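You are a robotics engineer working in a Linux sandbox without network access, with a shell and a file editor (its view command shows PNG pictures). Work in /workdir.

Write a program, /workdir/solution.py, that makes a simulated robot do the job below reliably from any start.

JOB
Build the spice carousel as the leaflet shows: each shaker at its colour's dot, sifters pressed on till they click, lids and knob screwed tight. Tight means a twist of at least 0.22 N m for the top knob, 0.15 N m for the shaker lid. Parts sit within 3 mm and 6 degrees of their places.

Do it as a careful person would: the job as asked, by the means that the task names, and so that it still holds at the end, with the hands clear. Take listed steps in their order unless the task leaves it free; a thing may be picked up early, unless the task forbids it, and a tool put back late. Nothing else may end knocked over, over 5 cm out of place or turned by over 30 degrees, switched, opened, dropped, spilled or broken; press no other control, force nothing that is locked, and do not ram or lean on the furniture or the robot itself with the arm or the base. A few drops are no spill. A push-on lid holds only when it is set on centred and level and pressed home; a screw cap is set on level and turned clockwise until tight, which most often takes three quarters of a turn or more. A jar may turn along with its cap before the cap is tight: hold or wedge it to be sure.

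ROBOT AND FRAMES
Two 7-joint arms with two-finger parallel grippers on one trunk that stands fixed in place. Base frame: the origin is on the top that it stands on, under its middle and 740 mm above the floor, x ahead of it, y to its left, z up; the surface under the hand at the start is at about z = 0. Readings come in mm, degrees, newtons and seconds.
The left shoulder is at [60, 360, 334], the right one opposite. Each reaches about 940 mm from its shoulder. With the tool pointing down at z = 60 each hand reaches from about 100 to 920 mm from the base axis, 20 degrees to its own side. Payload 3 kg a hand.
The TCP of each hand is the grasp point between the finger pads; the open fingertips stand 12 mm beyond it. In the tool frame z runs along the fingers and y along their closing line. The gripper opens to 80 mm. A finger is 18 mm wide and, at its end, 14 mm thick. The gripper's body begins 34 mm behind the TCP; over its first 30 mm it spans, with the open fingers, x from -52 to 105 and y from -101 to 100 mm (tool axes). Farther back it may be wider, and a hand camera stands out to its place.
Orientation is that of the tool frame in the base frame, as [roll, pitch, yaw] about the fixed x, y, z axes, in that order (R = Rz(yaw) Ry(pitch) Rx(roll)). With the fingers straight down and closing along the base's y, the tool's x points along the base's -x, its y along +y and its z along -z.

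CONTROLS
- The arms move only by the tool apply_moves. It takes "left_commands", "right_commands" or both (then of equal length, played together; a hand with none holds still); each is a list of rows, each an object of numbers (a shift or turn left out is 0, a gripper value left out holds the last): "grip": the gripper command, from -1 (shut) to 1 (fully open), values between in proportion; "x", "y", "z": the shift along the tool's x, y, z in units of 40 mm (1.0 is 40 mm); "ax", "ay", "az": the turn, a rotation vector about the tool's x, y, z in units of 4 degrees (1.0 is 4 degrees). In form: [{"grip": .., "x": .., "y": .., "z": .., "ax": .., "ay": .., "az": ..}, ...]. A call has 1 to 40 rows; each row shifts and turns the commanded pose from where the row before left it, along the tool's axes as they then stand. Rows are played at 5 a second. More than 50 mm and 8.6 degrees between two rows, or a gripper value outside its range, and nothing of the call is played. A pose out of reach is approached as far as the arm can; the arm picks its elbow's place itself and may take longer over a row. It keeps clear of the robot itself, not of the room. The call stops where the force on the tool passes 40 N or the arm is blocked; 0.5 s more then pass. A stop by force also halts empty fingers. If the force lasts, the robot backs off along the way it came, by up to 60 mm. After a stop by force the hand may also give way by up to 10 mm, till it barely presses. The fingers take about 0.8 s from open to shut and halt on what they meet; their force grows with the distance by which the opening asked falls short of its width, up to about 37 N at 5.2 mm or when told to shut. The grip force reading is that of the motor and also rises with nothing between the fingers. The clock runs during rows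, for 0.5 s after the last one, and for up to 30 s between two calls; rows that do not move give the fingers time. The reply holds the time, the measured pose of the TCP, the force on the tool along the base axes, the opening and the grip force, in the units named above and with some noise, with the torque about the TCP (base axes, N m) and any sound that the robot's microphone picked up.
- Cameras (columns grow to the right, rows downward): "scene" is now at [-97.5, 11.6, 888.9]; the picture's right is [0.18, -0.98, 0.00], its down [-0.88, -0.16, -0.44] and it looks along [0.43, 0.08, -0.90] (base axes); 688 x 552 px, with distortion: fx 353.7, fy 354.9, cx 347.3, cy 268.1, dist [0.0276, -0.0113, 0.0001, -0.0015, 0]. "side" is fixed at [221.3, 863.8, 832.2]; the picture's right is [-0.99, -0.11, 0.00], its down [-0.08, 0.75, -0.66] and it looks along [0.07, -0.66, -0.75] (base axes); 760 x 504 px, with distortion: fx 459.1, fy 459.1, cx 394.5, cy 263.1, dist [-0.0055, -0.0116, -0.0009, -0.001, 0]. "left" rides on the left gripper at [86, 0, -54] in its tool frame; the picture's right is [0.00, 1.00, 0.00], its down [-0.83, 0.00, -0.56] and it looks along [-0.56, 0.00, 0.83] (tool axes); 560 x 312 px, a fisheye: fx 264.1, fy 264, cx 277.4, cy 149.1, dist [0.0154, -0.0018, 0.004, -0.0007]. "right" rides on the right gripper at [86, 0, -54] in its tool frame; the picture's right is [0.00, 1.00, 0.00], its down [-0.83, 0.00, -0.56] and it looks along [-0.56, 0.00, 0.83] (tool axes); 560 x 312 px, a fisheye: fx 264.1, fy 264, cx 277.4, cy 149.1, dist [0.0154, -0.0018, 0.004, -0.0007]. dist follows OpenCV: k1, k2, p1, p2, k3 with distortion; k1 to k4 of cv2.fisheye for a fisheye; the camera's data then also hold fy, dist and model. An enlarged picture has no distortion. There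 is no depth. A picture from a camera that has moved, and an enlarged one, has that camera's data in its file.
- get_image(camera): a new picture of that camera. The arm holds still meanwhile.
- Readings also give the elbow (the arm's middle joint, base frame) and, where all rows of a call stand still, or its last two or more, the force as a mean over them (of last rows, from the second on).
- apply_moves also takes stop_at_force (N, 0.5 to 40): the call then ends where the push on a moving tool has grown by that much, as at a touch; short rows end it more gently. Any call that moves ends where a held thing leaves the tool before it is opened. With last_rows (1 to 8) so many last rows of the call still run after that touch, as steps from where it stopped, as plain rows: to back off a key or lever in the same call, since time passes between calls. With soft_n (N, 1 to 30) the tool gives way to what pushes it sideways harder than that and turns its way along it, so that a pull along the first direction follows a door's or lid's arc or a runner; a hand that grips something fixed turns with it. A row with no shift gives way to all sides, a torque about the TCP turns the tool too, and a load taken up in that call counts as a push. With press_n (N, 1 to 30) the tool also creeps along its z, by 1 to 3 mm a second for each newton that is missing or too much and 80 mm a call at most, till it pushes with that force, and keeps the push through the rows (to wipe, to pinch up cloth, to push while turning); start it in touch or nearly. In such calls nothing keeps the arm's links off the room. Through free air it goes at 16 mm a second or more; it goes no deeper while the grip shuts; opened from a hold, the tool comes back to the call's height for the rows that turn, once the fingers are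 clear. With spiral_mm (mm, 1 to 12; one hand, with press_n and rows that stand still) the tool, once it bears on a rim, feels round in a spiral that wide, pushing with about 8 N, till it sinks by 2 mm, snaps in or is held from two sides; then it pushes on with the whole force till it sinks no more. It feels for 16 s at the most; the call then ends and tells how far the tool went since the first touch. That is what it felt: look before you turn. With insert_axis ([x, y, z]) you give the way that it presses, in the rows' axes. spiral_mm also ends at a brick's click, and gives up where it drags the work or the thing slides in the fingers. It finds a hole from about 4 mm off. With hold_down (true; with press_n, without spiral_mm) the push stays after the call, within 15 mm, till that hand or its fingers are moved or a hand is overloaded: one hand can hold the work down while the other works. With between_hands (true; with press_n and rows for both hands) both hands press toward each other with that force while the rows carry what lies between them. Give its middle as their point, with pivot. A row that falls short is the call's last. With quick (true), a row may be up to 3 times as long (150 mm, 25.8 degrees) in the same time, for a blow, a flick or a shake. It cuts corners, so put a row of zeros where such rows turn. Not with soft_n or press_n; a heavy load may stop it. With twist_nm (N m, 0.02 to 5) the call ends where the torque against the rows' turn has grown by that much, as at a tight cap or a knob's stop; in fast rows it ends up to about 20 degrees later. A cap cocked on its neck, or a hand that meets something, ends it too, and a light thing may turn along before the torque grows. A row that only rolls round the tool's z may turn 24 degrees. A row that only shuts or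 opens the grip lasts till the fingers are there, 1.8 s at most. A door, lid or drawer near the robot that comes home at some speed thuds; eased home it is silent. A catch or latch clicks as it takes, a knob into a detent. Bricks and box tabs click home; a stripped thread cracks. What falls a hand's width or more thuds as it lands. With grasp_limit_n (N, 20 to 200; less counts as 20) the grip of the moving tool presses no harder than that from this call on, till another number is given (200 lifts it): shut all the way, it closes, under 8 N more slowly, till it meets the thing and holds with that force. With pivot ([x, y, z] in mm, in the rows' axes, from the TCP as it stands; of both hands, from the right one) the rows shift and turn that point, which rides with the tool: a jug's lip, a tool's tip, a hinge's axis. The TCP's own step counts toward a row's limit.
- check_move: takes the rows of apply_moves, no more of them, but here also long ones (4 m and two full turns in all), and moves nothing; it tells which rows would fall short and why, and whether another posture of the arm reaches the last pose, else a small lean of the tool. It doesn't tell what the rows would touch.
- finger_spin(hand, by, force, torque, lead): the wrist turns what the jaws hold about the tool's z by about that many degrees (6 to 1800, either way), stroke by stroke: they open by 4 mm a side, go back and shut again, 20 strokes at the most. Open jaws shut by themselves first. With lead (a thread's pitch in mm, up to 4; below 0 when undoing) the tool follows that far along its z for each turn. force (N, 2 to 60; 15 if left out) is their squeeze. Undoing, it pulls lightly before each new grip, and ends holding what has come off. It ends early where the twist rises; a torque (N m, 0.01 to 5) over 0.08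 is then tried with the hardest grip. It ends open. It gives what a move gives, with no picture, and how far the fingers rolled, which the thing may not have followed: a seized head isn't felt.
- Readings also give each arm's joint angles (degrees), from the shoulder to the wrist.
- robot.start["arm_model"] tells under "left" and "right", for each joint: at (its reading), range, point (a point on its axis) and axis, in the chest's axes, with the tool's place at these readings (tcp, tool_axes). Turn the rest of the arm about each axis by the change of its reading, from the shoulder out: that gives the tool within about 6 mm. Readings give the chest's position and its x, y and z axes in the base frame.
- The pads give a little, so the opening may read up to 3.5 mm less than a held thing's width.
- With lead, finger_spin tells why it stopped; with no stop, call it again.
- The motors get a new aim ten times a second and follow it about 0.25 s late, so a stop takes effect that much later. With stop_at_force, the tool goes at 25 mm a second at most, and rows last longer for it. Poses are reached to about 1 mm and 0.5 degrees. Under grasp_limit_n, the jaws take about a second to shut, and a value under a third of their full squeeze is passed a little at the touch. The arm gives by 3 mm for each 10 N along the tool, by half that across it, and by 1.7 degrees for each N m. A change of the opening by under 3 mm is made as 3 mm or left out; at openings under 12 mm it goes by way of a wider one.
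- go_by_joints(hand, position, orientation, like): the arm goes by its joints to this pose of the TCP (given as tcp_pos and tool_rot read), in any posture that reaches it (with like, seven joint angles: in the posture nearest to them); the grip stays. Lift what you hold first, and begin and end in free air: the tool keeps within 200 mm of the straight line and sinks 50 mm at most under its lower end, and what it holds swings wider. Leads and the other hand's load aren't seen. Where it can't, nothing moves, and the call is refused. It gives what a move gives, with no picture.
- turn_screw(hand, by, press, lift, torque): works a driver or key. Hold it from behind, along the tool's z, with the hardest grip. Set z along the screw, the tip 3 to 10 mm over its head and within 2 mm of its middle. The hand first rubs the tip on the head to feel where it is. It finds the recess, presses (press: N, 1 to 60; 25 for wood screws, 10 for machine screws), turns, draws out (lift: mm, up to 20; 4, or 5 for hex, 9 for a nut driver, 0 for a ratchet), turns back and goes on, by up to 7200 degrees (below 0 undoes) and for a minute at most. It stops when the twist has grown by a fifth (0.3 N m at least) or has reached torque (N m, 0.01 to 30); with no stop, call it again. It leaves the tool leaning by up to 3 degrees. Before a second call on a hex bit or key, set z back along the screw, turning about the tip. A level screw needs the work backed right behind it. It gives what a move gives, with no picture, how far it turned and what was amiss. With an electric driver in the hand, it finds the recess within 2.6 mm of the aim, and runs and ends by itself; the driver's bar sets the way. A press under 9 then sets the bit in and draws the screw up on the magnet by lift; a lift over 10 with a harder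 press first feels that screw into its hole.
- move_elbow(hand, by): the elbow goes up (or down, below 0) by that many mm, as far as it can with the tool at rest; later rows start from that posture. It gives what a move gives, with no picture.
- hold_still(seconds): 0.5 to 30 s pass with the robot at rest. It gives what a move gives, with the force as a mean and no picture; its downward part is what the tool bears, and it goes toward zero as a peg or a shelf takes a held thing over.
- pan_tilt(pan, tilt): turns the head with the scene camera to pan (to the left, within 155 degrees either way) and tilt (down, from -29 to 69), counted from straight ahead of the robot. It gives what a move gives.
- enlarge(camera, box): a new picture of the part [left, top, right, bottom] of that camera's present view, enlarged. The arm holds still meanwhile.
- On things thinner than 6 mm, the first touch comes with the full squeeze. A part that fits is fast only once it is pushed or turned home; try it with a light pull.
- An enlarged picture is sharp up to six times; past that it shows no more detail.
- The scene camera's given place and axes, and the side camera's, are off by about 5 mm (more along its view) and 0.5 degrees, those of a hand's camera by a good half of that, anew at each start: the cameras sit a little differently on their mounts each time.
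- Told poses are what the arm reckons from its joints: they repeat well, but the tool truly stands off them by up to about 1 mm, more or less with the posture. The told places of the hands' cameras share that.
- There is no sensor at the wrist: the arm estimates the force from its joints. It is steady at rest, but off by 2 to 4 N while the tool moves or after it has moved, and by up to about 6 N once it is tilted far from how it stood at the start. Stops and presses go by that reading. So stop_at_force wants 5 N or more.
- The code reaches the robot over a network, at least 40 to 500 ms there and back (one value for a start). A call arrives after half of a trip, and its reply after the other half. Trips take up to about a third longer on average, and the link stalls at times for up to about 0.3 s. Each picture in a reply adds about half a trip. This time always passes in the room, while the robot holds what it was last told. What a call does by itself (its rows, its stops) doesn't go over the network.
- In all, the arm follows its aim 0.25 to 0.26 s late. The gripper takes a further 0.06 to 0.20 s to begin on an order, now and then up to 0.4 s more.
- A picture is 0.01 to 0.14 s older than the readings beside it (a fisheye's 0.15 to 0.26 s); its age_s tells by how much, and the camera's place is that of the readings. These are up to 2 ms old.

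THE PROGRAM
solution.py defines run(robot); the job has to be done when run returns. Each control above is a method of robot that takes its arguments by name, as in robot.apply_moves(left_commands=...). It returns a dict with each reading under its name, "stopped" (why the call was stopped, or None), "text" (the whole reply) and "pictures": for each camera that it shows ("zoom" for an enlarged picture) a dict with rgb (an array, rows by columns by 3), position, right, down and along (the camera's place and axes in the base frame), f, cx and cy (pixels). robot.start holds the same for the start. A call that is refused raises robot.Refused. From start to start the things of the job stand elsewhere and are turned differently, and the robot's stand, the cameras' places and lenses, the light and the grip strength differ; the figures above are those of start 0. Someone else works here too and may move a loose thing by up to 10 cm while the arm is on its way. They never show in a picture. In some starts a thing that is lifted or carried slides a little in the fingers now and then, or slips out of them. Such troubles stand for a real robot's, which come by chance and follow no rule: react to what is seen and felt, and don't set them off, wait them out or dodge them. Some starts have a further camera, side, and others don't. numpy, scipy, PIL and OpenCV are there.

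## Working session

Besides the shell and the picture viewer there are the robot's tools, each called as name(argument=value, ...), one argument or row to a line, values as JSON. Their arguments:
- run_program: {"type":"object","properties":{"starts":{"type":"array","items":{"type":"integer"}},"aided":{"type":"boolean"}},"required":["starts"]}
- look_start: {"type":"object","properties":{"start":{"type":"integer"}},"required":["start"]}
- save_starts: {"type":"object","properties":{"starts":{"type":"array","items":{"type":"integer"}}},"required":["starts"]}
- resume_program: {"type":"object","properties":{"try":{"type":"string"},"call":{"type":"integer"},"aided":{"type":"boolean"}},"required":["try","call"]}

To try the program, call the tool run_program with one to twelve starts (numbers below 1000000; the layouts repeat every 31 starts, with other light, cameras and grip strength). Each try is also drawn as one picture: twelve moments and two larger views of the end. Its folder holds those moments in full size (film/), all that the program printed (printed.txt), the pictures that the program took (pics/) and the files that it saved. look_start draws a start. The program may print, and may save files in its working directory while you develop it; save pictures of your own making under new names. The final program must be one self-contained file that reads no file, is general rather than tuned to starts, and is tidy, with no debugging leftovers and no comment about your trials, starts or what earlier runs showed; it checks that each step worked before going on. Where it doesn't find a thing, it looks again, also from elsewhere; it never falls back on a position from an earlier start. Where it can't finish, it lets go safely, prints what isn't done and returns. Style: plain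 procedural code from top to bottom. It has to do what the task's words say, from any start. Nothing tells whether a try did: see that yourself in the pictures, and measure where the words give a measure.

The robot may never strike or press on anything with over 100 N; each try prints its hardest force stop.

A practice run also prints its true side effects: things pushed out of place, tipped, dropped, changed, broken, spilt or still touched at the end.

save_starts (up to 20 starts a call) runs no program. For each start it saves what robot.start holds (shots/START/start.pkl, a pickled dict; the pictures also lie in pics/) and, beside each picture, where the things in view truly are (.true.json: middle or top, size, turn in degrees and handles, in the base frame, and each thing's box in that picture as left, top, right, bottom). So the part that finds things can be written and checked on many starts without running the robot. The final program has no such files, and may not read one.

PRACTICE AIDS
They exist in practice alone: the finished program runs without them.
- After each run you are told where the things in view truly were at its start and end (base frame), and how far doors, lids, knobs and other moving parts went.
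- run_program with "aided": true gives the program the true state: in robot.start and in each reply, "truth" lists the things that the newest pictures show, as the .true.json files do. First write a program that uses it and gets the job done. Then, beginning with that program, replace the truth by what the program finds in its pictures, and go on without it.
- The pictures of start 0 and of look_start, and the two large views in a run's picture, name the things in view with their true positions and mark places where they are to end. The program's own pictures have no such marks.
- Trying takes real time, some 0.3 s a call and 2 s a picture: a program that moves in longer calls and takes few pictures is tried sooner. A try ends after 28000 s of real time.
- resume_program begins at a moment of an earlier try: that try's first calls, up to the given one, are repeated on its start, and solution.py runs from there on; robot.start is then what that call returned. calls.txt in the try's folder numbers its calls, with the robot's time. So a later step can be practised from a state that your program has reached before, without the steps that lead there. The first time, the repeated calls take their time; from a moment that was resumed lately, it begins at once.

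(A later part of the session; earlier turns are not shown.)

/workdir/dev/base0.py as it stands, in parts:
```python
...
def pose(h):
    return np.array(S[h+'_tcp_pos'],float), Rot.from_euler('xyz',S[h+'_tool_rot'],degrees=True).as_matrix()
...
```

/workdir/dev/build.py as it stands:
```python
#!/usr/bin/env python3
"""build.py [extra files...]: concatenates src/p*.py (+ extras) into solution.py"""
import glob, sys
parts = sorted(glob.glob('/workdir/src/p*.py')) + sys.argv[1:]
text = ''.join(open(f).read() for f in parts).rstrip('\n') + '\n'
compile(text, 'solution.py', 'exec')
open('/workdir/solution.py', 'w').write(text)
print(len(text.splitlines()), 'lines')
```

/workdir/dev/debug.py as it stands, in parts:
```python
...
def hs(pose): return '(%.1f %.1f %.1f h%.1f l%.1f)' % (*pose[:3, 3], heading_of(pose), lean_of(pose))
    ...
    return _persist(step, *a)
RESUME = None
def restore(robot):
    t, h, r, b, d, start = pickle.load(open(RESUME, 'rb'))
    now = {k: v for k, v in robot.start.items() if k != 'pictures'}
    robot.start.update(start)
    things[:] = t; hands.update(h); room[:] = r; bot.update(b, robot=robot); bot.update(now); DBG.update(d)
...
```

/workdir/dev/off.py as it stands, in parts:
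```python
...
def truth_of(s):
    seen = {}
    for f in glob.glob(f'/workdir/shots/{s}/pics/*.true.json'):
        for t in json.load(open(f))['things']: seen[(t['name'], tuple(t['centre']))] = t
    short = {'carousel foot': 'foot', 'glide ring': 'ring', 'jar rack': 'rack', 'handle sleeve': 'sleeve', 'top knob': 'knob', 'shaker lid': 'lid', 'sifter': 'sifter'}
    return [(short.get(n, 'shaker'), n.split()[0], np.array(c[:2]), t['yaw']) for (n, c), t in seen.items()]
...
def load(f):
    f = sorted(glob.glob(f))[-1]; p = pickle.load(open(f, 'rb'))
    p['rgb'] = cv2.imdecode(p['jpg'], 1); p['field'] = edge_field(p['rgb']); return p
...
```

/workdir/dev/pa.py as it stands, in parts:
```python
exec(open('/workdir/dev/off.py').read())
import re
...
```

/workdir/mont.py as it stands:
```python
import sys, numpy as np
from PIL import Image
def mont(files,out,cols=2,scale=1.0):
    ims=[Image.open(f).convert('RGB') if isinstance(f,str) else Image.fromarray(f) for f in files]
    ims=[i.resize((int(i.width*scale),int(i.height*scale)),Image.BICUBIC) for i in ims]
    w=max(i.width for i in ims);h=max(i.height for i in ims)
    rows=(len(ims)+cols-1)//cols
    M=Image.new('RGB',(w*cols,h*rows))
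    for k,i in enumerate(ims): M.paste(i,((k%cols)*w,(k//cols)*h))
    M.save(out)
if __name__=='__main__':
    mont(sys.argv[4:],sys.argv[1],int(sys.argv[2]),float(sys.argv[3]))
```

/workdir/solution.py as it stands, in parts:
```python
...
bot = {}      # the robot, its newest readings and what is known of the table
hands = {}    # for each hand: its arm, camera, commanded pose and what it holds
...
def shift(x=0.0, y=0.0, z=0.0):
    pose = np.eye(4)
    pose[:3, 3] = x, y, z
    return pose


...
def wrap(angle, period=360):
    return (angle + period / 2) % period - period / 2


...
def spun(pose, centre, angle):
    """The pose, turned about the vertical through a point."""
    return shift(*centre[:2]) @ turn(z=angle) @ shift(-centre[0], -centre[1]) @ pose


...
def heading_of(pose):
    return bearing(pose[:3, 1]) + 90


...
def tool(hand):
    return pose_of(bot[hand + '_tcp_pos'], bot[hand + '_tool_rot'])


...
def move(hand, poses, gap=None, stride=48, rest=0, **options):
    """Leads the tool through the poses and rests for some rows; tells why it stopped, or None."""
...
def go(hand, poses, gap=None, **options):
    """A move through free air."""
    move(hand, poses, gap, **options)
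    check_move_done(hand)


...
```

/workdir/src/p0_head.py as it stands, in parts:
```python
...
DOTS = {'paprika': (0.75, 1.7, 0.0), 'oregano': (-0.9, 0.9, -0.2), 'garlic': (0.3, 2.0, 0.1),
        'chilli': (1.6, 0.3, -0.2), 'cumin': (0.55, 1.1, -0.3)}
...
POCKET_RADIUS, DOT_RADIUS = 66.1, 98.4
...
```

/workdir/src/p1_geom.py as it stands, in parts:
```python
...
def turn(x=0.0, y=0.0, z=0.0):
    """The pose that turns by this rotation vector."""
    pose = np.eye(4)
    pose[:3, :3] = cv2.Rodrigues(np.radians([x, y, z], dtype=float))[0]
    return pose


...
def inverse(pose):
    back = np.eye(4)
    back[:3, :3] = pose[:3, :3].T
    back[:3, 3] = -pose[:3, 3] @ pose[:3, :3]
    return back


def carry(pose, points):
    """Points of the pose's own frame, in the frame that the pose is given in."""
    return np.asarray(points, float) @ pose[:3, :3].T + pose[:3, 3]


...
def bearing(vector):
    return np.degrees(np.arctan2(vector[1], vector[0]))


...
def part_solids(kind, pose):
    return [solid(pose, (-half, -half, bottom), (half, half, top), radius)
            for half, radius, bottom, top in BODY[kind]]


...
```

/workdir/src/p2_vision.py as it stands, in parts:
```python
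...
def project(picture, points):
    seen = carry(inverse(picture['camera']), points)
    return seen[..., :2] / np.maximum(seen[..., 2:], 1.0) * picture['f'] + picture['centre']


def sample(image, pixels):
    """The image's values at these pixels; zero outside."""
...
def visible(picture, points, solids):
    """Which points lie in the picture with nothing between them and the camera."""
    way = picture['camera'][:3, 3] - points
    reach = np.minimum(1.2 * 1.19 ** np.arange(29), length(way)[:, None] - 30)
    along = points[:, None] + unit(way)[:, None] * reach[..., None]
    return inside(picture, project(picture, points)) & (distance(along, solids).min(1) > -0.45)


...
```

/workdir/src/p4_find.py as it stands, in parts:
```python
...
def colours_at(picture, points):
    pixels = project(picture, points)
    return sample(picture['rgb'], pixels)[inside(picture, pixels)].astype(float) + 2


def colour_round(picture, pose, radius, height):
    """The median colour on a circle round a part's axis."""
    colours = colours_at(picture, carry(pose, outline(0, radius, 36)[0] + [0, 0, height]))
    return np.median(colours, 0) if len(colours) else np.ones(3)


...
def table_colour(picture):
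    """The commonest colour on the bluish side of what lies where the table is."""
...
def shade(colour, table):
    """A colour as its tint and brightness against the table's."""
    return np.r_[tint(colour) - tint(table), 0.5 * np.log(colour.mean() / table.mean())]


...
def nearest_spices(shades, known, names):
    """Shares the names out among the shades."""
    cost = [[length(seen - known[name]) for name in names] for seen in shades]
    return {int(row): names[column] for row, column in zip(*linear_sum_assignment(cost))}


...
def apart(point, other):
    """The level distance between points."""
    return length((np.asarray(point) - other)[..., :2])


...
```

```bash
cd /workdir && for s in 0 6; do echo == $s; awk '/=========== knob/{f=1} /=========== shaker/{f=0} f' runs/018_start$s/log.txt | grep -a "bring ->\|turn_stroke\|twist\|  \. " | cut -c1-190; done | head -90
```

```text
== 0
 547.5 c363      . row 4 (left hand): touch  (320.7 139.7 167.7 h250.4 l-0.2) F [0.9, 0.4, -0.7] M [-0.07, 0.05, -0.1] gap 34.0
 547.5 c363   bring -> stroke 240 over 8.4 off [-0.5  0.3] (320.7 139.7 167.7 h250.4 l-0.2) F[0.9, 0.4, -0.7] M[-0.07, 0.05, -0.1] gap 34.0 J [ 38. -18.   3. 166.   2.  31. 109.]
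 556.2 c365   turn_stroke -> False (321.4 140.2 166.6 h10.4 l-0.1) F[-4.4, 0.7, 3.1] M[-0.03, -0.24, -0.18] gap 34.0
 577.8 c371   turn_stroke -> False (322.0 140.2 165.7 h10.3 l-0.3) F[-1.5, 2.1, 6.1] M[-0.23, -0.3, -0.17] gap 33.4
 597.9 c377     . row 25 (left hand): the torque grew by the amount asked  (321.1 140.1 164.2 h58.7 l-0.5) F [1.0, 0.7, 3.2] M [-0.09, 0.03, 0.1] gap 33.8
 599.0 c378   twist -> 0.10 (321.1 140.1 164.2 h58.7 l-0.5)
 601.0 c380   twist -> 0.11 (321.1 140.1 164.2 h56.6 l-0.5)
 603.0 c382   twist -> -0.10 (321.1 140.1 164.2 h54.6 l-0.5)
 604.9 c384   twist -> -0.20 (321.1 140.1 164.2 h52.5 l-0.5)
 606.9 c386   twist -> -0.24 (321.1 140.1 164.2 h50.7 l-0.5)
 608.9 c388   twist -> -0.04 (321.1 140.1 164.2 h48.6 l-0.5)
 610.9 c390   twist -> -0.04 (321.1 140.1 164.2 h46.8 l-0.5)
 612.8 c392   twist -> -0.03 (321.1 140.1 164.2 h44.7 l-0.4)
 615.1 c394   turn_stroke -> False (321.2 139.9 164.1 h10.3 l-0.5) F[0.6, 1.1, 0.6] M[-0.21, -0.16, -0.05] gap 33.8
 626.9 c400     . row 3 (left hand): the torque grew by the amount asked  (321.1 140.0 164.2 h241.7 l-0.3) F [-1.0, 0.0, 2.6] M [0.14, -0.11, -0.32] gap 34.0
 628.0 c401   twist -> -0.31 (321.1 140.0 164.2 h241.7 l-0.4)
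 630.0 c403   twist -> -0.17 (321.1 140.0 164.2 h239.9 l-0.4)
 631.9 c405   twist -> -0.13 (321.1 140.0 164.2 h237.7 l-0.4)
 633.9 c407   twist -> -0.15 (321.1 140.0 164.2 h235.9 l-0.4)
 635.9 c409   twist -> -0.16 (321.1 140.0 164.2 h233.5 l-0.4)
 637.9 c411   twist -> -0.08 (321.1 140.0 164.2 h231.8 l-0.4)
 639.8 c413   twist -> 0.06 (321.1 140.0 164.2 h229.6 l-0.4)
 641.8 c415   twist -> -0.17 (321.1 140.0 164.1 h227.5 l-0.4)
 649.5 c417   turn_stroke -> False (320.9 139.9 163.8 h10.0 l-0.4) F[2.0, 0.1, 1.7] M[-0.14, -0.12, -0.38] gap 33.9
 669.4 c423   turn_stroke -> False (321.6 140.0 163.2 h10.3 l-0.2) F[-1.9, 0.9, 5.8] M[-0.02, -0.18, -0.02] gap 33.4
 686.7 c429   turn_stroke -> False (321.4 139.9 162.0 h10.1 l-0.2) F[-1.4, 0.6, 2.1] M[-0.1, 0.01, -0.13] gap 33.8
 704.7 c435   turn_stroke -> False (321.7 139.9 161.1 h10.1 l-0.0) F[-0.4, 0.4, 6.7] M[0.05, -0.04, -0.12] gap 34.0
 722.1 c441   turn_stroke -> False (321.9 140.1 159.7 h9.9 l-0.1) F[-1.8, -5.1, 4.9] M[0.23, 0.16, -0.24] gap 33.4
 740.1 c447     . row 19 (left hand): the torque grew by the amount asked  (320.9 141.0 159.1 h108.7 l-0.4) F [1.3, 0.6, 3.1] M [-0.07, 0.08, -0.05] gap 33.8
 741.2 c448   twist -> -0.04 (320.9 141.0 159.1 h108.7 l-0.4)
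 743.2 c450   twist -> -0.01 (320.9 141.0 159.1 h106.7 l-0.4)
 745.2 c452   twist -> 0.04 (320.9 141.0 159.1 h104.5 l-0.3)
 747.2 c454   twist -> -0.04 (321.0 141.0 159.1 h102.8 l-0.3)
 749.1 c456   twist -> -0.10 (321.0 141.0 159.1 h100.8 l-0.3)
 751.1 c458   twist -> -0.24 (321.0 141.1 159.1 h98.5 l-0.3)
 753.1 c460   twist -> -0.23 (321.1 141.1 159.1 h96.9 l-0.3)
 755.0 c462   twist -> -0.30 (321.1 141.1 159.1 h94.8 l-0.3)
 757.3 c464     . row 3 (left hand): the torque grew by the amount asked  (321.4 141.2 158.9 h76.1 l-0.3) F [-0.1, 0.3, 2.6] M [-0.22, -0.37, -0.06] gap 33.8
 758.5 c465   twist -> -0.06 (321.4 141.2 158.9 h76.1 l-0.3)
 760.4 c467   twist -> 0.01 (321.4 141.2 158.9 h74.2 l-0.3)
 762.4 c469   twist -> 0.05 (321.5 141.2 158.9 h71.9 l-0.3)
 764.4 c471   twist -> -0.01 (321.5 141.2 158.9 h70.2 l-0.3)
 766.4 c473   twist -> 0.00 (321.5 141.2 158.9 h68.0 l-0.3)
 768.3 c475   twist -> 0.08 (321.6 141.2 158.9 h66.2 l-0.3)
 770.3 c477   twist -> 0.08 (321.6 141.2 158.9 h64.0 l-0.3)
 772.3 c479   twist -> -0.02 (321.6 141.2 158.9 h62.0 l-0.3)
 775.2 c481   turn_stroke -> False (322.0 140.0 158.7 h10.6 l-0.3) F[1.0, 1.0, 2.9] M[0.02, 0.03, -0.02] gap 33.8
 787.4 c487     . row 3 (left hand): the torque grew by the amount asked  (320.9 140.4 158.9 h242.5 l-0.2) F [1.6, 1.6, 2.3] M [-0.04, -0.02, -0.5] gap 34.0
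 788.6 c488   twist -> -0.55 (320.9 140.4 158.9 h242.6 l-0.2)
 790.5 c490   twist -> 0.20 (320.9 140.4 158.9 h241.5 l-0.2)
 792.5 c492   twist -> 0.33 (320.9 140.4 158.9 h239.6 l-0.1)
 794.5 c494   twist -> 0.30 (320.9 140.4 158.9 h237.9 l-0.1)
 796.5 c496   twist -> 0.42 (320.9 140.4 158.9 h235.9 l-0.1)
 798.4 c498   twist -> 0.36 (320.8 140.5 158.9 h233.4 l-0.1)
 800.4 c500   twist -> 0.29 (320.8 140.5 158.8 h231.5 l-0.1)
 802.4 c502   twist -> 0.22 (320.7 140.7 158.7 h229.6 l-0.1)
 809.3 c504   turn_stroke -> False (322.3 139.1 157.3 h10.5 l0.1) F[4.5, -1.3, 0.1] M[-0.15, 0.08, -0.24] gap 33.4
 821.6 c510     . row 4 (left hand): the torque grew by the amount asked  (319.1 139.0 157.4 h223.6 l-0.6) F [1.3, 1.2, 3.1] M [-0.09, 0.08, -0.53] gap 34.0
 822.7 c511   twist -> -0.47 (319.1 139.0 157.4 h223.7 l-0.6)
 824.7 c513   twist -> 0.47 (319.1 139.1 157.4 h223.1 l-0.6)
 824.7 c513   turn_stroke -> True (319.1 139.1 157.4 h223.1 l-0.6) F[1.5, 0.1, 2.6] M[0.06, 0.02, 0.43] gap 33.9
== 6
 479.3 c283      . row 4 (left hand): touch  (279.5 119.5 168.7 h180.8 l0.3) F [1.2, -2.4, -2.4] M [0.15, 0.03, 0.06] gap 33.5
 479.3 c283   bring -> stroke 240 over 7.3 off [ 0.1 -0.8] (279.5 119.5 168.7 h180.8 l0.3) F[1.2, -2.4, -2.4] M[0.15, 0.03, 0.06] gap 33.5 J [ 46. -21.   2. 169.   2.  31.  47.]
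 487.3 c285   turn_stroke -> False (279.2 119.8 168.0 h-58.7 l0.3) F[0.3, 0.5, -0.7] M[-0.17, 0.18, -0.14] gap 33.5
 507.1 c291   turn_stroke -> False (279.8 119.5 166.9 h-59.5 l0.2) F[-5.8, 3.3, -0.3] M[0.01, -0.2, 0.06] gap 33.9
 526.8 c297   turn_stroke -> False (279.8 119.8 166.5 h-59.1 l0.1) F[-2.9, 0.4, 0.9] M[0.05, -0.13, 0.11] gap 33.9
 547.1 c303   turn_stroke -> False (279.8 119.5 166.1 h-59.5 l0.7) F[1.0, 0.0, 0.5] M[0.02, 0.17, 0.05] gap 33.5
 566.6 c309   turn_stroke -> False (280.0 119.1 165.6 h-59.6 l-0.0) F[-1.7, 0.3, 0.7] M[0.04, 0.0, 0.02] gap 33.9
 586.8 c315   turn_stroke -> False (279.8 119.7 164.5 h-59.1 l0.2) F[0.9, 2.7, 2.7] M[-0.11, 0.22, 0.03] gap 33.9
 606.1 c321   turn_stroke -> False (279.6 119.6 163.6 h-59.4 l0.8) F[4.3, 2.2, 3.9] M[0.13, 0.42, -0.16] gap 33.5
 625.9 c327   turn_stroke -> False (279.5 119.9 162.9 h-59.3 l0.5) F[1.5, -0.8, -2.0] M[0.01, 0.28, -0.15] gap 33.9
 649.0 c333   turn_stroke -> False (279.5 119.4 162.3 h-59.2 l0.2) F[0.5, -1.7, -2.2] M[0.15, 0.23, 0.06] gap 33.9
 664.0 c339     . row 3 (left hand): the torque grew by the amount asked  (278.8 119.8 162.4 h170.4 l0.1) F [-1.7, -0.4, -2.2] M [-0.09, 0.23, -0.52] gap 33.5
 665.4 c340   twist -> -0.49 (278.8 119.8 162.4 h170.7 l0.1)
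 667.9 c342   twist -> 0.18 (278.8 119.8 162.4 h169.1 l0.1)
 670.4 c344   twist -> 0.40 (278.9 119.8 162.4 h167.5 l-0.0)
 672.8 c346   twist -> 0.35 (278.9 119.8 162.4 h165.5 l0.0)
 675.3 c348   twist -> 0.23 (278.8 120.0 162.4 h163.5 l0.0)
 677.8 c350   twist -> 0.39 (278.8 120.0 162.4 h161.7 l-0.0)
 680.3 c352   twist -> -0.01 (279.1 119.7 162.3 h158.9 l-0.0)
 682.8 c354   twist -> 0.43 (279.1 119.8 162.3 h157.7 l0.0)
 691.0 c356   turn_stroke -> False (279.7 118.7 160.7 h-58.4 l-0.3) F[-1.4, 0.5, -2.7] M[-0.09, -0.01, -0.09] gap 33.9
 705.6 c362     . row 2 (left hand): the torque grew by the amount asked  (279.0 118.2 160.8 h176.8 l0.5) F [1.8, -3.3, -1.1] M [0.2, 0.3, -0.44] gap 33.5
 707.0 c363   twist -> -0.44 (279.1 118.2 160.8 h176.9 l0.4)
 709.4 c365   twist -> 0.23 (279.2 118.2 160.7 h175.9 l0.4)
 711.9 c367   twist -> 0.32 (279.8 118.2 161.0 h173.7 l0.4)
 714.3 c369   twist -> 0.28 (279.8 118.3 160.9 h171.7 l0.4)
 716.9 c371   twist -> 0.26 (279.9 118.1 161.0 h169.6 l0.4)
```

```bash
cd /workdir && for s in 8; do echo == $s; awk '/=========== lid/{f=1} f' runs/018_start$s/log.txt | grep -a "bring ->\|turn_stroke\|twist\|  \. " | sed 's/the twist grew by as much as was asked//; s/the commanded pose.*\]\ (/(/' | cut -c1-170; done | head -60
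```

```text
== 8
1187.9 c763      . row 8 (right hand): touch  (286.3 119.8 120.1 h267.1 l11.7) F [-0.3, -1.1, 1.9] M [0.18, -0.1, 0.23] gap 42.2
1187.9 c763   bring -> stroke 100 over 4.1 off [0.  0.2] (286.3 119.8 120.1 h267.1 l11.7) F[-0.3, -1.1, 1.9] M[0.18, -0.1, 0.23] gap 42.2 J [ 62.  16.   3. 138.  13.  16.
1192.1 c765   turn_stroke -> False (285.9 120.2 119.3 h167.1 l11.8) F[3.2, 1.0, 4.2] M[0.06, 0.01, 0.16] gap 42.2
1203.8 c771   turn_stroke -> False (286.1 121.0 117.7 h166.8 l11.6) F[2.2, 1.0, 6.1] M[0.19, 0.1, 0.04] gap 42.7
1216.9 c777   turn_stroke -> False (285.0 121.5 116.6 h167.0 l11.5) F[-0.3, 1.3, 6.0] M[0.21, 0.31, 0.04] gap 42.7
1230.8 c783   turn_stroke -> False (285.7 121.4 116.1 h167.1 l12.0) F[0.0, 1.5, 4.1] M[0.16, 0.08, 0.12] gap 42.0
1242.6 c789   turn_stroke -> False (285.5 120.9 115.4 h167.3 l11.7) F[-1.0, 1.5, 4.7] M[-0.02, -0.11, 0.16] gap 42.7
1253.2 c795     . row 8 (right hand): the torque grew by the amount asked  (285.4 120.9 114.9 h219.0 l11.9) F [-0.8, -0.5, 1.0] M [0.21, -0.12, 0.13] gap 43.0
1254.3 c796   twist -> 0.14 (285.7 120.7 114.9 h218.9 l11.8)
1256.4 c798   twist -> -0.11 (286.0 120.6 115.0 h217.0 l11.9)
1258.5 c800   twist -> 0.00 (285.9 120.6 115.0 h215.0 l11.9)
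1260.6 c802   twist -> 0.43 (285.8 120.7 115.0 h213.2 l11.9)
1260.6 c802   turn_stroke -> True (285.8 120.7 115.0 h213.2 l11.9) F[-1.7, -1.5, 0.4] M[0.26, -0.16, 0.41] gap 42.7
1296.3 c829      . row 8 (right hand): touch  (361.8 97.9 119.6 h-20.0 l12.4) F [0.6, -0.5, 1.1] M [-0.01, 0.15, 0.13] gap 42.2
1296.3 c829   bring -> stroke 100 over 4.1 off [0.8 0.1] (361.8 97.9 119.6 h-20.0 l12.4) F[0.6, -0.5, 1.1] M[-0.01, 0.15, 0.13] gap 42.2 J [  53.   21.    2.  124.   18. 
1300.5 c831   turn_stroke -> False (362.5 97.1 118.6 h240.1 l12.4) F[-3.4, -1.8, 4.5] M[0.1, 0.21, 0.04] gap 42.2
1312.8 c837   turn_stroke -> False (362.2 97.0 117.3 h239.6 l12.2) F[-3.3, -0.9, 4.4] M[0.31, 0.16, 0.11] gap 42.7
1326.3 c843   turn_stroke -> False (362.5 96.7 117.0 h239.9 l12.3) F[-2.9, -1.0, 3.8] M[0.05, 0.18, 0.05] gap 42.7
1337.7 c849   turn_stroke -> False (361.6 97.1 116.3 h239.9 l12.7) F[-3.1, -1.8, 4.8] M[0.01, 0.07, 0.12] gap 42.5
1348.7 c855     . row 6 (right hand): the torque grew by the amount asked  (361.9 98.2 116.0 h-60.7 l12.7) F [-1.0, -1.6, 1.6] M [0.19, -0.15, 0.11] gap 42.5
1349.9 c856   twist -> 0.11 (362.0 98.1 116.0 h-60.7 l12.8)
1352.0 c858   twist -> 0.01 (362.0 98.2 116.0 h-62.5 l12.7)
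1354.1 c860   twist -> 0.02 (361.6 98.1 116.0 h-64.8 l12.7)
1356.1 c862   twist -> -0.04 (361.8 98.1 116.0 h-66.8 l12.7)
1358.2 c864   twist -> 0.11 (361.6 98.2 116.1 h-68.6 l12.7)
1360.3 c866   twist -> -0.01 (362.0 98.3 116.1 h-70.5 l12.7)
1362.3 c868   twist -> 0.14 (361.7 98.2 116.0 h-72.9 l12.7)
1364.4 c870   twist -> 0.12 (361.8 98.2 116.1 h-74.8 l12.6)
1367.6 c872   turn_stroke -> False (362.5 98.3 115.8 h239.6 l12.6) F[-1.8, -2.0, 1.0] M[0.03, 0.19, 0.28] gap 42.5
1377.4 c878     . row 6 (right hand): the torque grew by the amount asked  (362.0 97.4 115.4 h-54.0 l12.4) F [-0.7, -0.3, 0.7] M [0.06, -0.29, 0.05] gap 43.0
1378.6 c879   twist -> 0.05 (361.9 97.5 115.4 h-54.0 l12.4)
1380.6 c881   twist -> 0.01 (361.9 97.6 115.4 h-56.1 l12.4)
1382.7 c883   twist -> 0.03 (361.7 97.5 115.5 h-57.9 l12.4)
1384.8 c885   twist -> 0.29 (361.6 97.4 115.4 h-59.6 l12.4)
1386.8 c887   twist -> 0.26 (361.4 97.4 115.4 h-61.5 l12.4)
1388.9 c889   twist -> 0.28 (361.2 97.2 115.1 h-63.4 l12.3)
1391.0 c891   twist -> 0.42 (361.4 97.3 115.1 h-65.8 l12.4)
1391.0 c891   turn_stroke -> True (361.4 97.3 115.1 h-65.8 l12.4) F[-3.5, -1.8, 1.4] M[0.24, -0.03, 0.42] gap 43.0
1427.9 c918   bring -> stroke 100 over 3.4 off [0.6 0.2] (406.1 162.6 118.7 h51.2 l11.3) F[-1.1, -0.8, 3.9] M[-0.01, 0.11, 0.04] gap 42.7 J [  53.   35.    4.   99.   -2.
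1433.7 c920   turn_stroke -> False (406.0 161.9 117.8 h-48.3 l11.5) F[0.1, -0.6, 6.2] M[0.21, 0.01, -0.02] gap 42.7
1445.5 c926   turn_stroke -> False (406.9 161.3 117.4 h-49.2 l11.6) F[-1.8, -2.3, 4.0] M[-0.09, 0.03, -0.01] gap 42.0
1457.5 c932   turn_stroke -> False (406.8 160.9 116.7 h-48.9 l11.2) F[-0.1, -2.0, 3.6] M[0.13, 0.09, 0.05] gap 43.0
1468.8 c938   turn_stroke -> False (407.7 161.4 116.0 h-48.8 l11.4) F[0.2, -2.1, 2.8] M[-0.14, -0.02, 0.02] gap 42.7
1481.2 c944   turn_stroke -> False (407.1 161.0 115.7 h-48.7 l11.3) F[-1.7, -2.5, 3.8] M[-0.02, -0.06, 0.17] gap 42.5
1492.1 c950     . row 7 (right hand): the torque grew by the amount asked  (407.5 161.6 115.3 h8.2 l11.2) F [0.4, -0.1, 0.8] M [-0.09, 0.15, 0.02] gap 42.7
1493.3 c951   twist -> 0.02 (407.5 161.8 115.3 h8.2 l11.2)
1495.4 c953   twist -> 0.19 (407.3 161.7 115.3 h6.4 l11.2)
1497.4 c955   twist -> 0.36 (407.3 161.6 115.3 h4.8 l11.2)
1499.5 c957   twist -> 0.35 (407.3 161.5 115.3 h2.9 l11.2)
1501.6 c959   twist -> 0.27 (407.3 161.4 115.3 h0.8 l11.2)
1503.6 c961   twist -> 0.47 (407.4 161.3 115.3 h-1.0 l11.2)
1503.6 c961   turn_stroke -> True (407.4 161.3 115.3 h-1.0 l11.2) F[0.7, -0.3, 0.1] M[0.11, -0.06, 0.46] gap 42.5
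1550.7 c992      . row 8 (left hand): touch  (360.0 224.3 119.6 h91.8 l11.8) F [0.8, -0.9, -0.9] M [0.0, 0.02, 0.13] gap 42.0
1550.7 c992   bring -> stroke 70 over 3.0 off [0.2 0.1] (360.0 224.3 119.6 h91.8 l11.8) F[0.8, -0.9, -0.9] M[0.0, 0.02, 0.13] gap 42.0 J [ 32.  -9.  -6. 170.  35.  17. -9
1554.1 c994   turn_stroke -> False (360.4 224.1 118.8 h21.6 l11.9) F[-1.3, 0.4, 4.9] M[0.13, 0.14, 0.1] gap 42.0
1563.7 c1000     . row 4 (left hand): the torque grew by the amount asked  (360.6 224.9 118.7 h71.0 l11.7) F [-0.7, -2.2, -0.2] M [0.16, -0.14, 0.08] gap 42.7
1564.9 c1001   twist -> 0.07 (360.6 224.9 118.7 h71.0 l11.7)
1567.0 c1003   twist -> -0.11 (360.7 224.9 118.7 h69.0 l11.7)
1569.0 c1005   twist -> -0.07 (360.6 225.0 118.7 h66.8 l11.7)
```

```bash
cd /workdir && ls runs/018_start8/state_c* | tr '\n' ' ' | sed 's#runs/018_start8/##g'; echo; sed -n '786,803p' runs/018_start8/calls.txt | cut -c1-200; ls runs/018_start6/state_c* | tr '\n' ' ' | sed 's#runs/018_start6/##g'; sed -n '326,340p' runs/018_start6/calls.txt | cut -c1-200; head -3 runs/018_start6/calls.txt
```

```text
state_c0000.pkl state_c0016.pkl state_c0055.pkl state_c0091.pkl state_c0100.pkl state_c0215.pkl state_c0238.pkl state_c0268.pkl state_c0291.pkl state_c0412.pkl state_c0418.pkl state_c0443.pkl state_c0468.pkl state_c0491.pkl state_c0516.pkl state_c0539.pkl state_c0573.pkl state_c0610.pkl state_c0659.pkl state_c0697.pkl state_c0740.pkl state_c0806.pkl state_c0895.pkl state_c0965.pkl state_c1078.pkl state_c1201.pkl 
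786 1236.6 s apply_moves
787 1238.4 s apply_moves
788 1239.3 s apply_moves
789 1242.6 s apply_moves
790 1244.1 s apply_moves
791 1247.4 s apply_moves
792 1248.5 s apply_moves
793 1250.1 s apply_moves
794 1250.9 s apply_moves
795 1253.2 s apply_moves
796 1254.3 s hold_still
797 1255.2 s apply_moves
798 1256.4 s hold_still
799 1257.3 s apply_moves
800 1258.5 s hold_still
801 1259.4 s apply_moves
802 1260.6 s hold_still
803 1261.4 s apply_moves
state_c0000.pkl state_c0016.pkl state_c0078.pkl state_c0112.pkl state_c0173.pkl state_c0196.pkl state_c0228.pkl state_c0258.pkl state_c0391.pkl state_c0398.pkl state_c0431.pkl state_c0454.pkl state_c0477.pkl state_c0500.pkl state_c0529.pkl state_c0604.pkl state_c0641.pkl state_c0690.pkl state_c0721.pkl state_c0771.pkl state_c0856.pkl state_c0953.pkl state_c1017.pkl state_c1083.pkl state_c1180.pkl 326 618.6 s apply_moves
327 625.9 s apply_moves
328 627.2 s apply_moves
329 634.1 s apply_moves
330 635.4 s apply_moves
331 637.4 s apply_moves
332 638.5 s apply_moves
333 649.0 s apply_moves
334 650.5 s apply_moves
335 657.4 s apply_moves
336 658.7 s apply_moves
337 660.8 s apply_moves
338 662.6 s apply_moves
339 664.0 s apply_moves
340 665.4 s hold_still
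1 1.2 s apply_moves
2 4.0 s go_by_joints
3 6.3 s go_by_joints
```

```bash
cd /workdir && cat > dev/probe3.py <<'E'


def run(robot):
    restore(robot)
    hand = 'right'
    hands[hand]['aim'] = tool(hand); hands[hand]['load'] = None
    centre = np.array([286.0, 120.3, 0])
    h0 = heading_of(tool(hand)); cmd = 0
    def show(tag):
        T = tool(hand); M = np.array(bot[hand + '_moment'])
        print('%s cmd %5.1f lag %5.2f Mz %5.2f Mtool %5.2f' % (tag, cmd, cmd - wrap(h0 - heading_of(T) - cmd) - cmd, M[2], -M @ T[:3, 2]), hs(T), bot[hand + '_wrist_force'], bot['heard'])
    start = hands[hand]['aim']
    go(hand, [shift(z=-1.5) @ start]); hands[hand]['aim'] = start = shift(z=-1.5) @ start
    for step in [8, 8] + [2] * 34:
        cmd += step
        goal = spun(start, centre, -cmd)
        move(hand, [goal], rest=2); hands[hand]['aim'] = goal
        show('')
    move(hand, [], 56, rest=3); show('open')
    move(hand, [shift(z=60) @ tool(hand)])
E
python3 dev/build.py dev/debug.py dev/probe3.py; sed -i "s#^RESUME = None#RESUME = '/workdir/runs/018_start8/state_c0740.pkl'#" solution.py
```

```text
1795 lines
```

resume_program(
  try="018_start8",
  call=794,
)

```text
start 8: the program ran to its end; ended at 1314 s after 39 calls; force stops 2, the hardest at 41 N; side effects: none; picture: runs/022_start8/film.png
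truly, at the start (base frame, mm): carousel foot middle [276.0, 276.0, 79.0], turned 172.0 degrees; glide ring middle [428.0, 297.0, 5.0], turned -126.0 degrees; jar rack middle [372.0, 663.0, 31.0], turned 86.0 degrees; handle sleeve middle [407.0, 176.0, 30.0], turned 105.0 degrees; cumin shaker middle [442.0, -136.0, 42.0], turned 97.0 degrees; chilli shaker middle [477.0, 151.0, 42.0], turned 14.0 degrees; garlic shaker middle [484.0, -290.0, 42.0], turned -136.0 degrees; oregano shaker middle [451.0, 33.0, 42.0], turned -59.0 degrees; paprika shaker middle [512.0, -63.0, 42.0], turned -116.0 degrees; top knob middle [377.0, 473.0, 12.0], turned -110.0 degrees; sifter middle [93.0, 111.0, 5.0], turned -59.0 degrees; shaker lid middle [157.0, 161.0, 12.0], turned -5.0 degrees; sifter middle [204.0, 57.0, 5.0], turned -130.0 degrees; shaker lid middle [312.0, 113.0, 12.0], turned -60.0 degrees; sifter middle [174.0, -21.0, 5.0], turned -68.0 degrees; shaker lid middle [287.0, -29.0, 12.0], turned -32.0 degrees
truly, at the end (base frame, mm): carousel foot middle [331.0, 153.0, 79.0], turned 148.0 degrees; glide ring middle [331.0, 152.0, 18.0], turned -146.0 degrees; jar rack middle [331.0, 152.0, 54.0], turned 66.0 degrees; handle sleeve middle [330.0, 153.0, 115.0], turned 61.0 degrees; cumin shaker middle [401.0, 159.0, 94.0], turned -90.0 degrees; chilli shaker middle [377.0, 219.0, 94.0], turned -178.0 degrees; garlic shaker middle [310.0, 216.0, 73.0], turned -150.0 degrees; oregano shaker middle [289.0, 121.0, 94.0], turned -34.0 degrees; paprika shaker middle [356.0, 99.0, 94.0], turned -77.0 degrees; top knob middle [331.0, 153.0, 157.0], turned -18.0 degrees; sifter middle [401.0, 159.0, 134.0], turned -124.0 degrees; shaker lid middle [289.0, 121.0, 132.0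], turned -157.0 degrees; sifter middle [289.0, 121.0, 134.0], turned -101.0 degrees; shaker lid middle [380.0, -39.0, 12.0], turned -120.0 degrees; sifter middle [355.0, 99.0, 135.0], turned -65.0 degrees; shaker lid middle [287.0, -29.0, 12.0], turned -32.0 degrees
md  42.0 lag  0.56 Mz  0.06 Mtool  0.03 (284.7 118.5 138.6 h249.2 l12.1) [0.7, -2.1, 6.0] snapheard: snap
 cmd  44.0 lag  0.58 Mz  0.18 Mtool  0.13 (284.4 118.5 138.5 h247.2 l12.2) [0.4, -1.5, 4.5] snapheard: snap
 cmd  46.0 lag  0.48 Mz  0.10 Mtool  0.08 (284.0 118.5 138.5 h245.1 l12.2) [-0.2, -0.7, 6.1] snapheard: snap
 cmd  48.0 lag  0.46 Mz  0.29 Mtool  0.24 (283.7 118.8 138.6 h243.1 l12.1) [-0.2, -1.4, 5.3] snapheard: snap
 cmd  50.0 lag  0.36 Mz  0.16 Mtool  0.12 (283.5 118.5 138.6 h241.0 l12.1) [0.2, -0.2, 5.5] snapheard: snap
 cmd  52.0 lag  0.64 Mz  0.01 Mtool -0.02 (283.3 118.9 138.5 h239.3 l12.1) [-0.5, -1.3, 7.7] snapheard: snap
 cmd  54.0 lag  0.54 Mz  0.06 Mtool  0.00 (283.2 118.7 138.5 h237.2 l12.3) [-1.1, -1.4, 8.1] snapheard: snap
 cmd  56.0 lag  0.51 Mz  0.02 Mtool -0.04 (283.2 118.5 138.5 h235.2 l12.3) [-1.5, -1.3, 7.9] snapheard: snap
 cmd  58.0 lag  0.56 Mz -0.02 Mtool -0.03 (283.1 118.4 138.5 h233.2 l12.4) [-0.7, -0.4, 6.8] snapheard: snap
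 cmd  60.0 lag  0.42 Mz  0.08 Mtool  0.00 (283.2 118.3 138.4 h231.1 l12.4) [-0.8, -0.7, 7.2] snapheard: snap
 cmd  62.0 lag  0.66 Mz  0.13 Mtool  0.08 (282.8 118.9 138.5 h229.3 l12.3) [0.8, -0.9, 8.1] snapheard: snap
 cmd  64.0 lag  0.73 Mz  0.15 Mtool  0.06 (282.7 118.7 138.4 h227.4 l12.4) [-0.8, -0.5, 7.4] snapheard: snap
 cmd  66.0 lag  0.56 Mz  0.09 Mtool  0.02 (282.9 118.8 138.5 h225.2 l12.1) [0.8, -1.5, 8.5] snapheard: snap
 cmd  68.0 lag  0.56 Mz  0.00 Mtool -0.08 (282.6 118.9 138.5 h223.2 l12.3) [-0.1, -1.4, 8.0] snapheard: snap
 cmd  70.0 lag  0.64 Mz  0.12 Mtool  0.06 (282.6 118.6 138.6 h221.3 l12.3) [-1.1, -0.5, 6.6] snapheard: snap
 cmd  72.0 lag  0.48 Mz  0.05 Mtool -0.00 (282.8 118.7 138.6 h219.1 l12.1) [-0.5, -0.6, 5.1] snapheard: snap
 cmd  74.0 lag  0.36 Mz -0.11 Mtool -0.19 (282.7 118.7 138.6 h217.0 l12.2) [-0.9, -0.1, 3.8] snapheard: snap
 cmd  76.0 lag  0.66 Mz  0.16 Mtool  0.09 (282.2 118.6 138.5 h215.3 l12.4) [-1.6, -0.7, 3.9] snapheard: snap
 cmd  78.0 lag  0.73 Mz -0.01 Mtool -0.07 (282.1 118.6 138.5 h213.4 l12.4) [-1.4, -0.2, 4.8] snapheard: snap
 cmd  80.0 lag  0.26 Mz  0.09 Mtool  0.00 (282.1 118.7 138.5 h210.9 l12.3) [0.1, -1.2, 6.3] snapheard: snap
 cmd  82.0 lag  0.56 Mz  0.07 Mtool -0.02 (281.9 118.9 138.4 h209.2 l12.5) [0.6, -0.4, 5.7] snapheard: snap
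 cmd  84.0 lag  0.46 Mz  0.03 Mtool -0.06 (281.7 118.9 138.4 h207.1 l12.4) [0.2, -0.5, 6.2] snapheard: snap
open cmd  84.0 lag  0.46 Mz  0.08 Mtool  0.03 (281.7 118.6 138.5 h207.1 l12.4) [0.8, -1.4, 1.5] snapheard: snap
```

```bash
cd /workdir && cat > /tmp/sp.py <<'E'
exec(open('/workdir/dev/off.py').read())
import re
ims=[]
for run,s in (('018',3),('018',1),('018',6),('018',0)):
    tr=[t for t in truth_of(s) if t[0]=='shaker']
    got={}
    for f in sorted(glob.glob(f'runs/{run}_start{s}/e*_shaker.pkl')):
        p=load(f); pose=p['items'][0][1]
        if pose[2,3]>10: continue
        t=min(tr,key=lambda t:apart(t[2],pose[:2,3]))
        if apart(t[2],pose[:2,3])<10 and t[1] not in got: got[t[1]]=p
    for n in ('paprika','chilli','cumin','garlic','oregano'):
        im=cv2.resize(got[n]['rgb'],(300,300)) if n in got else np.zeros((300,300,3),np.uint8)
        cv2.putText(im,f'{s} {n}',(5,20),0,.7,(255,255,0),2); ims.append(im)
mont(ims,'v/a.png',5,1)
E
python3 /tmp/sp.py
```

```text
(no output)
```

View /workdir/v/a.png

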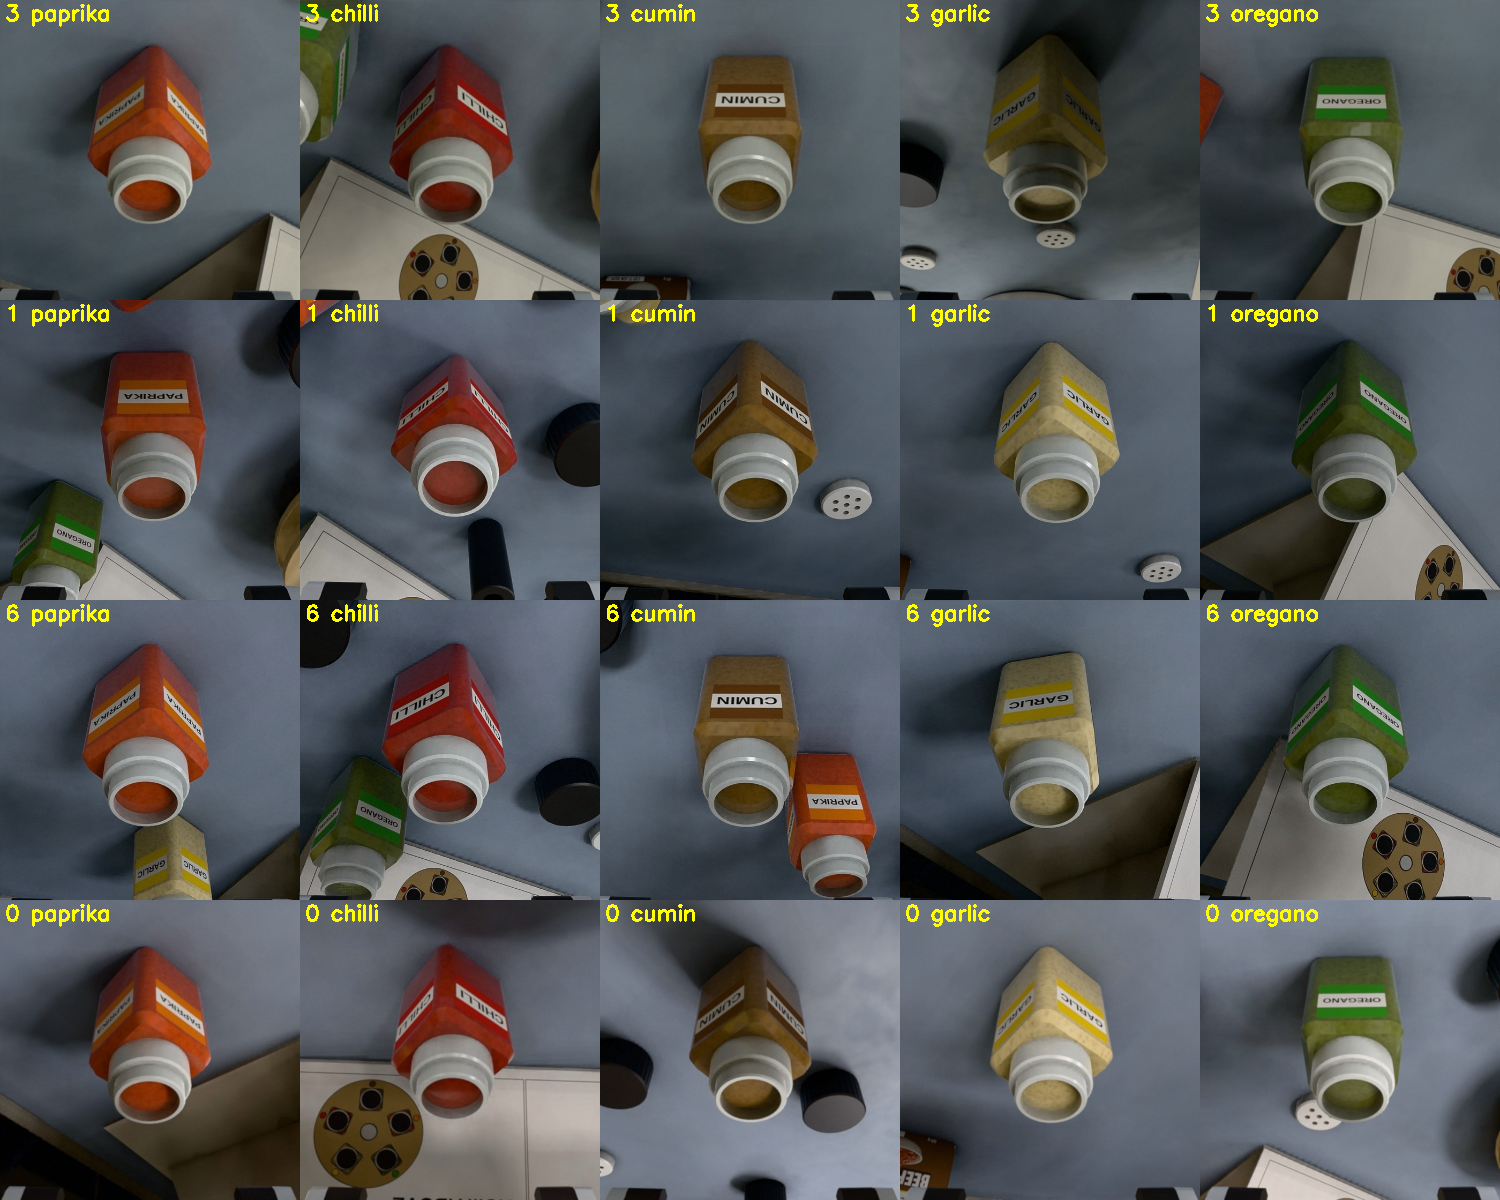

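```bash
cd /workdir && cat > /tmp/sp2.py <<'E'
exec(open('/workdir/dev/off.py').read())
rows={}; ims=[]
for d in sorted(glob.glob('runs/01[678]_start*')):
    s=int(d.split('start')[1]); tr=[t for t in truth_of(s) if t[0]=='shaker']
    for f in sorted(glob.glob(d+'/e*_shaker.pkl')):
        p=load(f); pose=p['items'][0][1]
        if pose[2,3]>10: continue
        t=min(tr,key=lambda t:apart(t[2],pose[:2,3]))
        if apart(t[2],pose[:2,3])>10: continue
        eye=carry(inverse(pose),p['camera'][:3,3])
        face=pose@turn(z=90*round(bearing(eye)/90))
        Y,Z=np.meshgrid(np.arange(-22,22,.25),np.arange(66,20,-.25))
        im=sample(p['rgb'],project(p,carry(face,np.dstack([0*Y+22,Y,Z]))))
        if len(ims)<32: ims.append(im)
        def strip(z): return colours_at(p,carry(face,[[22,y,h] for y in np.arange(-12,12.1,1) for h in z]))
        band=np.median(strip((34.5,35.5,51,52)),0); white=np.percentile(strip((39.5,40.5,46.5,47.5)),75,axis=0)
        rows.setdefault(t[1],[]).append(np.r_[band/white,white.mean(),s])
for n,r in rows.items():
    r=np.array(r); print(n,len(r),np.median(r,0)[:3],r.min(0)[:4],r.max(0)[:4])
mont(ims,'v/a.png',8,1)
E
python3 /tmp/sp2.py
```

```text
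chilli 10 [0.75 0.13 0.08] [  0.7    0.1    0.05 105.  ] [  0.76   0.14   0.09 179.17]
oregano 7 [0.18 0.6  0.12] [  0.16   0.58   0.11 139.42] [  0.21   0.6    0.15 204.  ]
paprika 6 [0.93 0.5  0.05] [  0.9    0.49   0.03 101.5 ] [  0.96   0.51   0.05 198.08]
cumin 6 [0.44 0.27 0.08] [ 0.43  0.26  0.06 96.75] [  0.48   0.29   0.09 189.83]
garlic 6 [0.93 0.81 0.05] [ 0.91  0.8   0.04 71.  ] [  1.04   0.92   0.06 209.  ]
```

View /workdir/v/a.png

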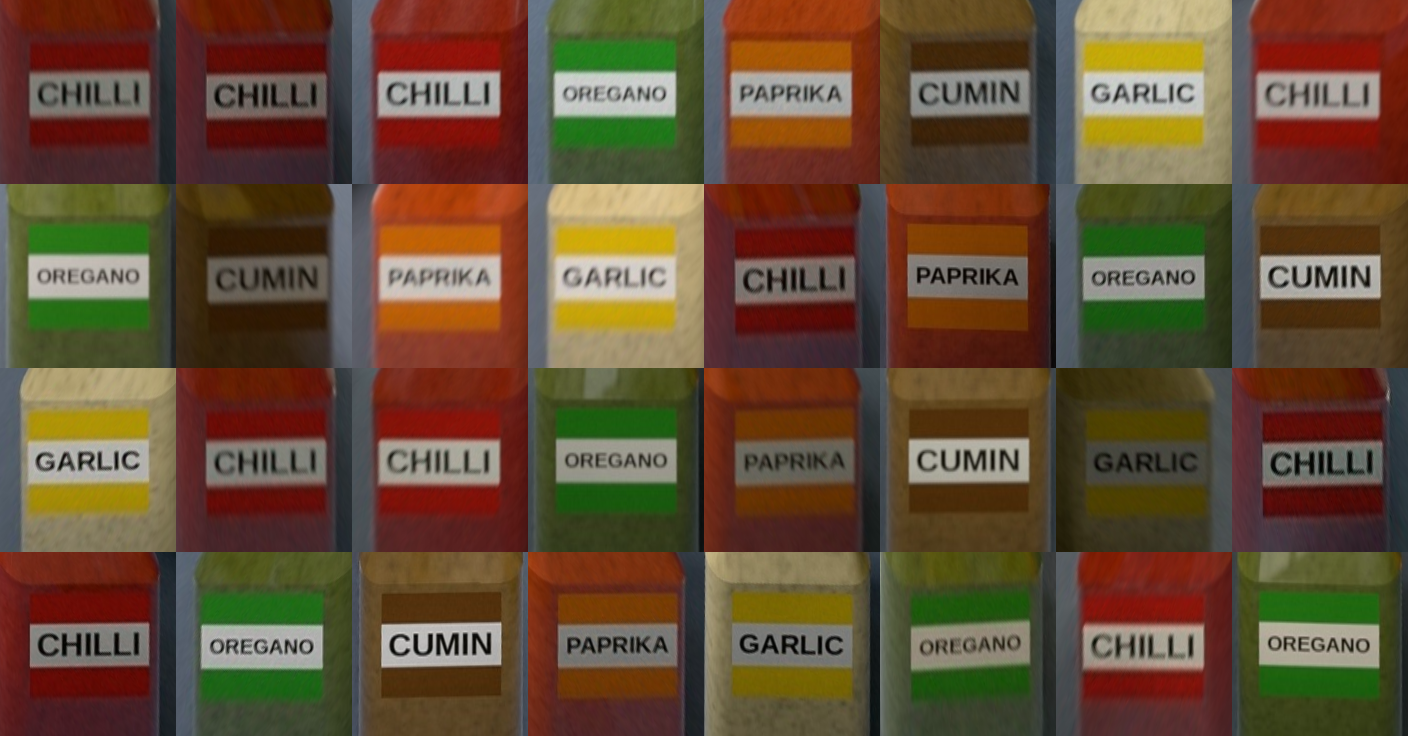

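```bash
cd /workdir && cat > /tmp/sp3.py <<'E'
exec(open('/workdir/dev/off.py').read())
rows={}
for d in sorted(glob.glob('runs/01[678]_start*')):
    for f in sorted(glob.glob(d+'/e*_rack.pkl'))[:7]:
        p=load(f); pose=p['items'][0][1]
        dots=[pose@turn(z=72*k)@shift(DOT_RADIUS,0,30) for k in range(5)]
        scr=p['hand']+[s for k,q in p['others'] for s in part_solids(k,q)]+part_solids('rack',pose)
        if not visible(p,np.array([q[:3,3] for q in dots]),scr).all(): continue
        t=table_colour(p); names=nearest_spices([shade(colour_round(p,q,3,0),t) for q in dots],DOTS,list(DOTS))
        for k,q in enumerate(dots): rows.setdefault(names[k],[]).append(colour_round(p,q,3,0)/colour_round(p,q,8.3,0))
        k=[k for k in names if names[k]=='paprika'][0]
        print(d[-9:],f[-13:-9],[names[(k+i)%5][:3] for i in range(5)])
for n,r in rows.items():
    r=np.array(r); print(n,len(r),np.median(r,0),r.min(0),r.max(0))
E
python3 /tmp/sp3.py | tail -22
```

```text
18_start1 e097 ['pap', 'ore', 'gar', 'cum', 'chi']
18_start1 e104 ['pap', 'chi', 'gar', 'cum', 'ore']
18_start3 e066 ['pap', 'cum', 'chi', 'gar', 'ore']
18_start3 e071 ['pap', 'cum', 'chi', 'gar', 'ore']
18_start3 e076 ['pap', 'cum', 'chi', 'gar', 'ore']
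18_start6 e061 ['pap', 'chi', 'gar', 'ore', 'cum']
18_start6 e065 ['pap', 'cum', 'chi', 'gar', 'ore']
18_start6 e078 ['pap', 'cum', 'chi', 'gar', 'ore']
18_start6 e082 ['pap', 'ore', 'gar', 'cum', 'chi']
18_start6 e087 ['pap', 'chi', 'cum', 'ore', 'gar']
18_start6 e090 ['pap', 'chi', 'cum', 'ore', 'gar']
18_start8 e066 ['pap', 'cum', 'chi', 'gar', 'ore']
18_start8 e070 ['pap', 'cum', 'chi', 'gar', 'ore']
18_start8 e075 ['pap', 'cum', 'chi', 'gar', 'ore']
18_start8 e088 ['pap', 'cum', 'chi', 'gar', 'ore']
18_start8 e093 ['pap', 'cum', 'chi', 'gar', 'ore']
18_start8 e100 ['pap', 'ore', 'gar', 'chi', 'cum']
oregano 36 [0.29 0.82 0.33] [0.25 0.62 0.25] [0.61 0.86 0.61]
cumin 36 [0.56 0.42 0.26] [0.53 0.37 0.11] [1.12 1.05 1.05]
paprika 36 [1.11 0.71 0.2 ] [0.54 0.42 0.09] [1.19 1.12 0.81]
chilli 36 [0.93 0.29 0.33] [0.64 0.19 0.09] [1.01 1.04 1.04]
garlic 36 [1.15 1.11 0.18] [0.88 0.69 0.11] [1.18 1.17 0.74]
```

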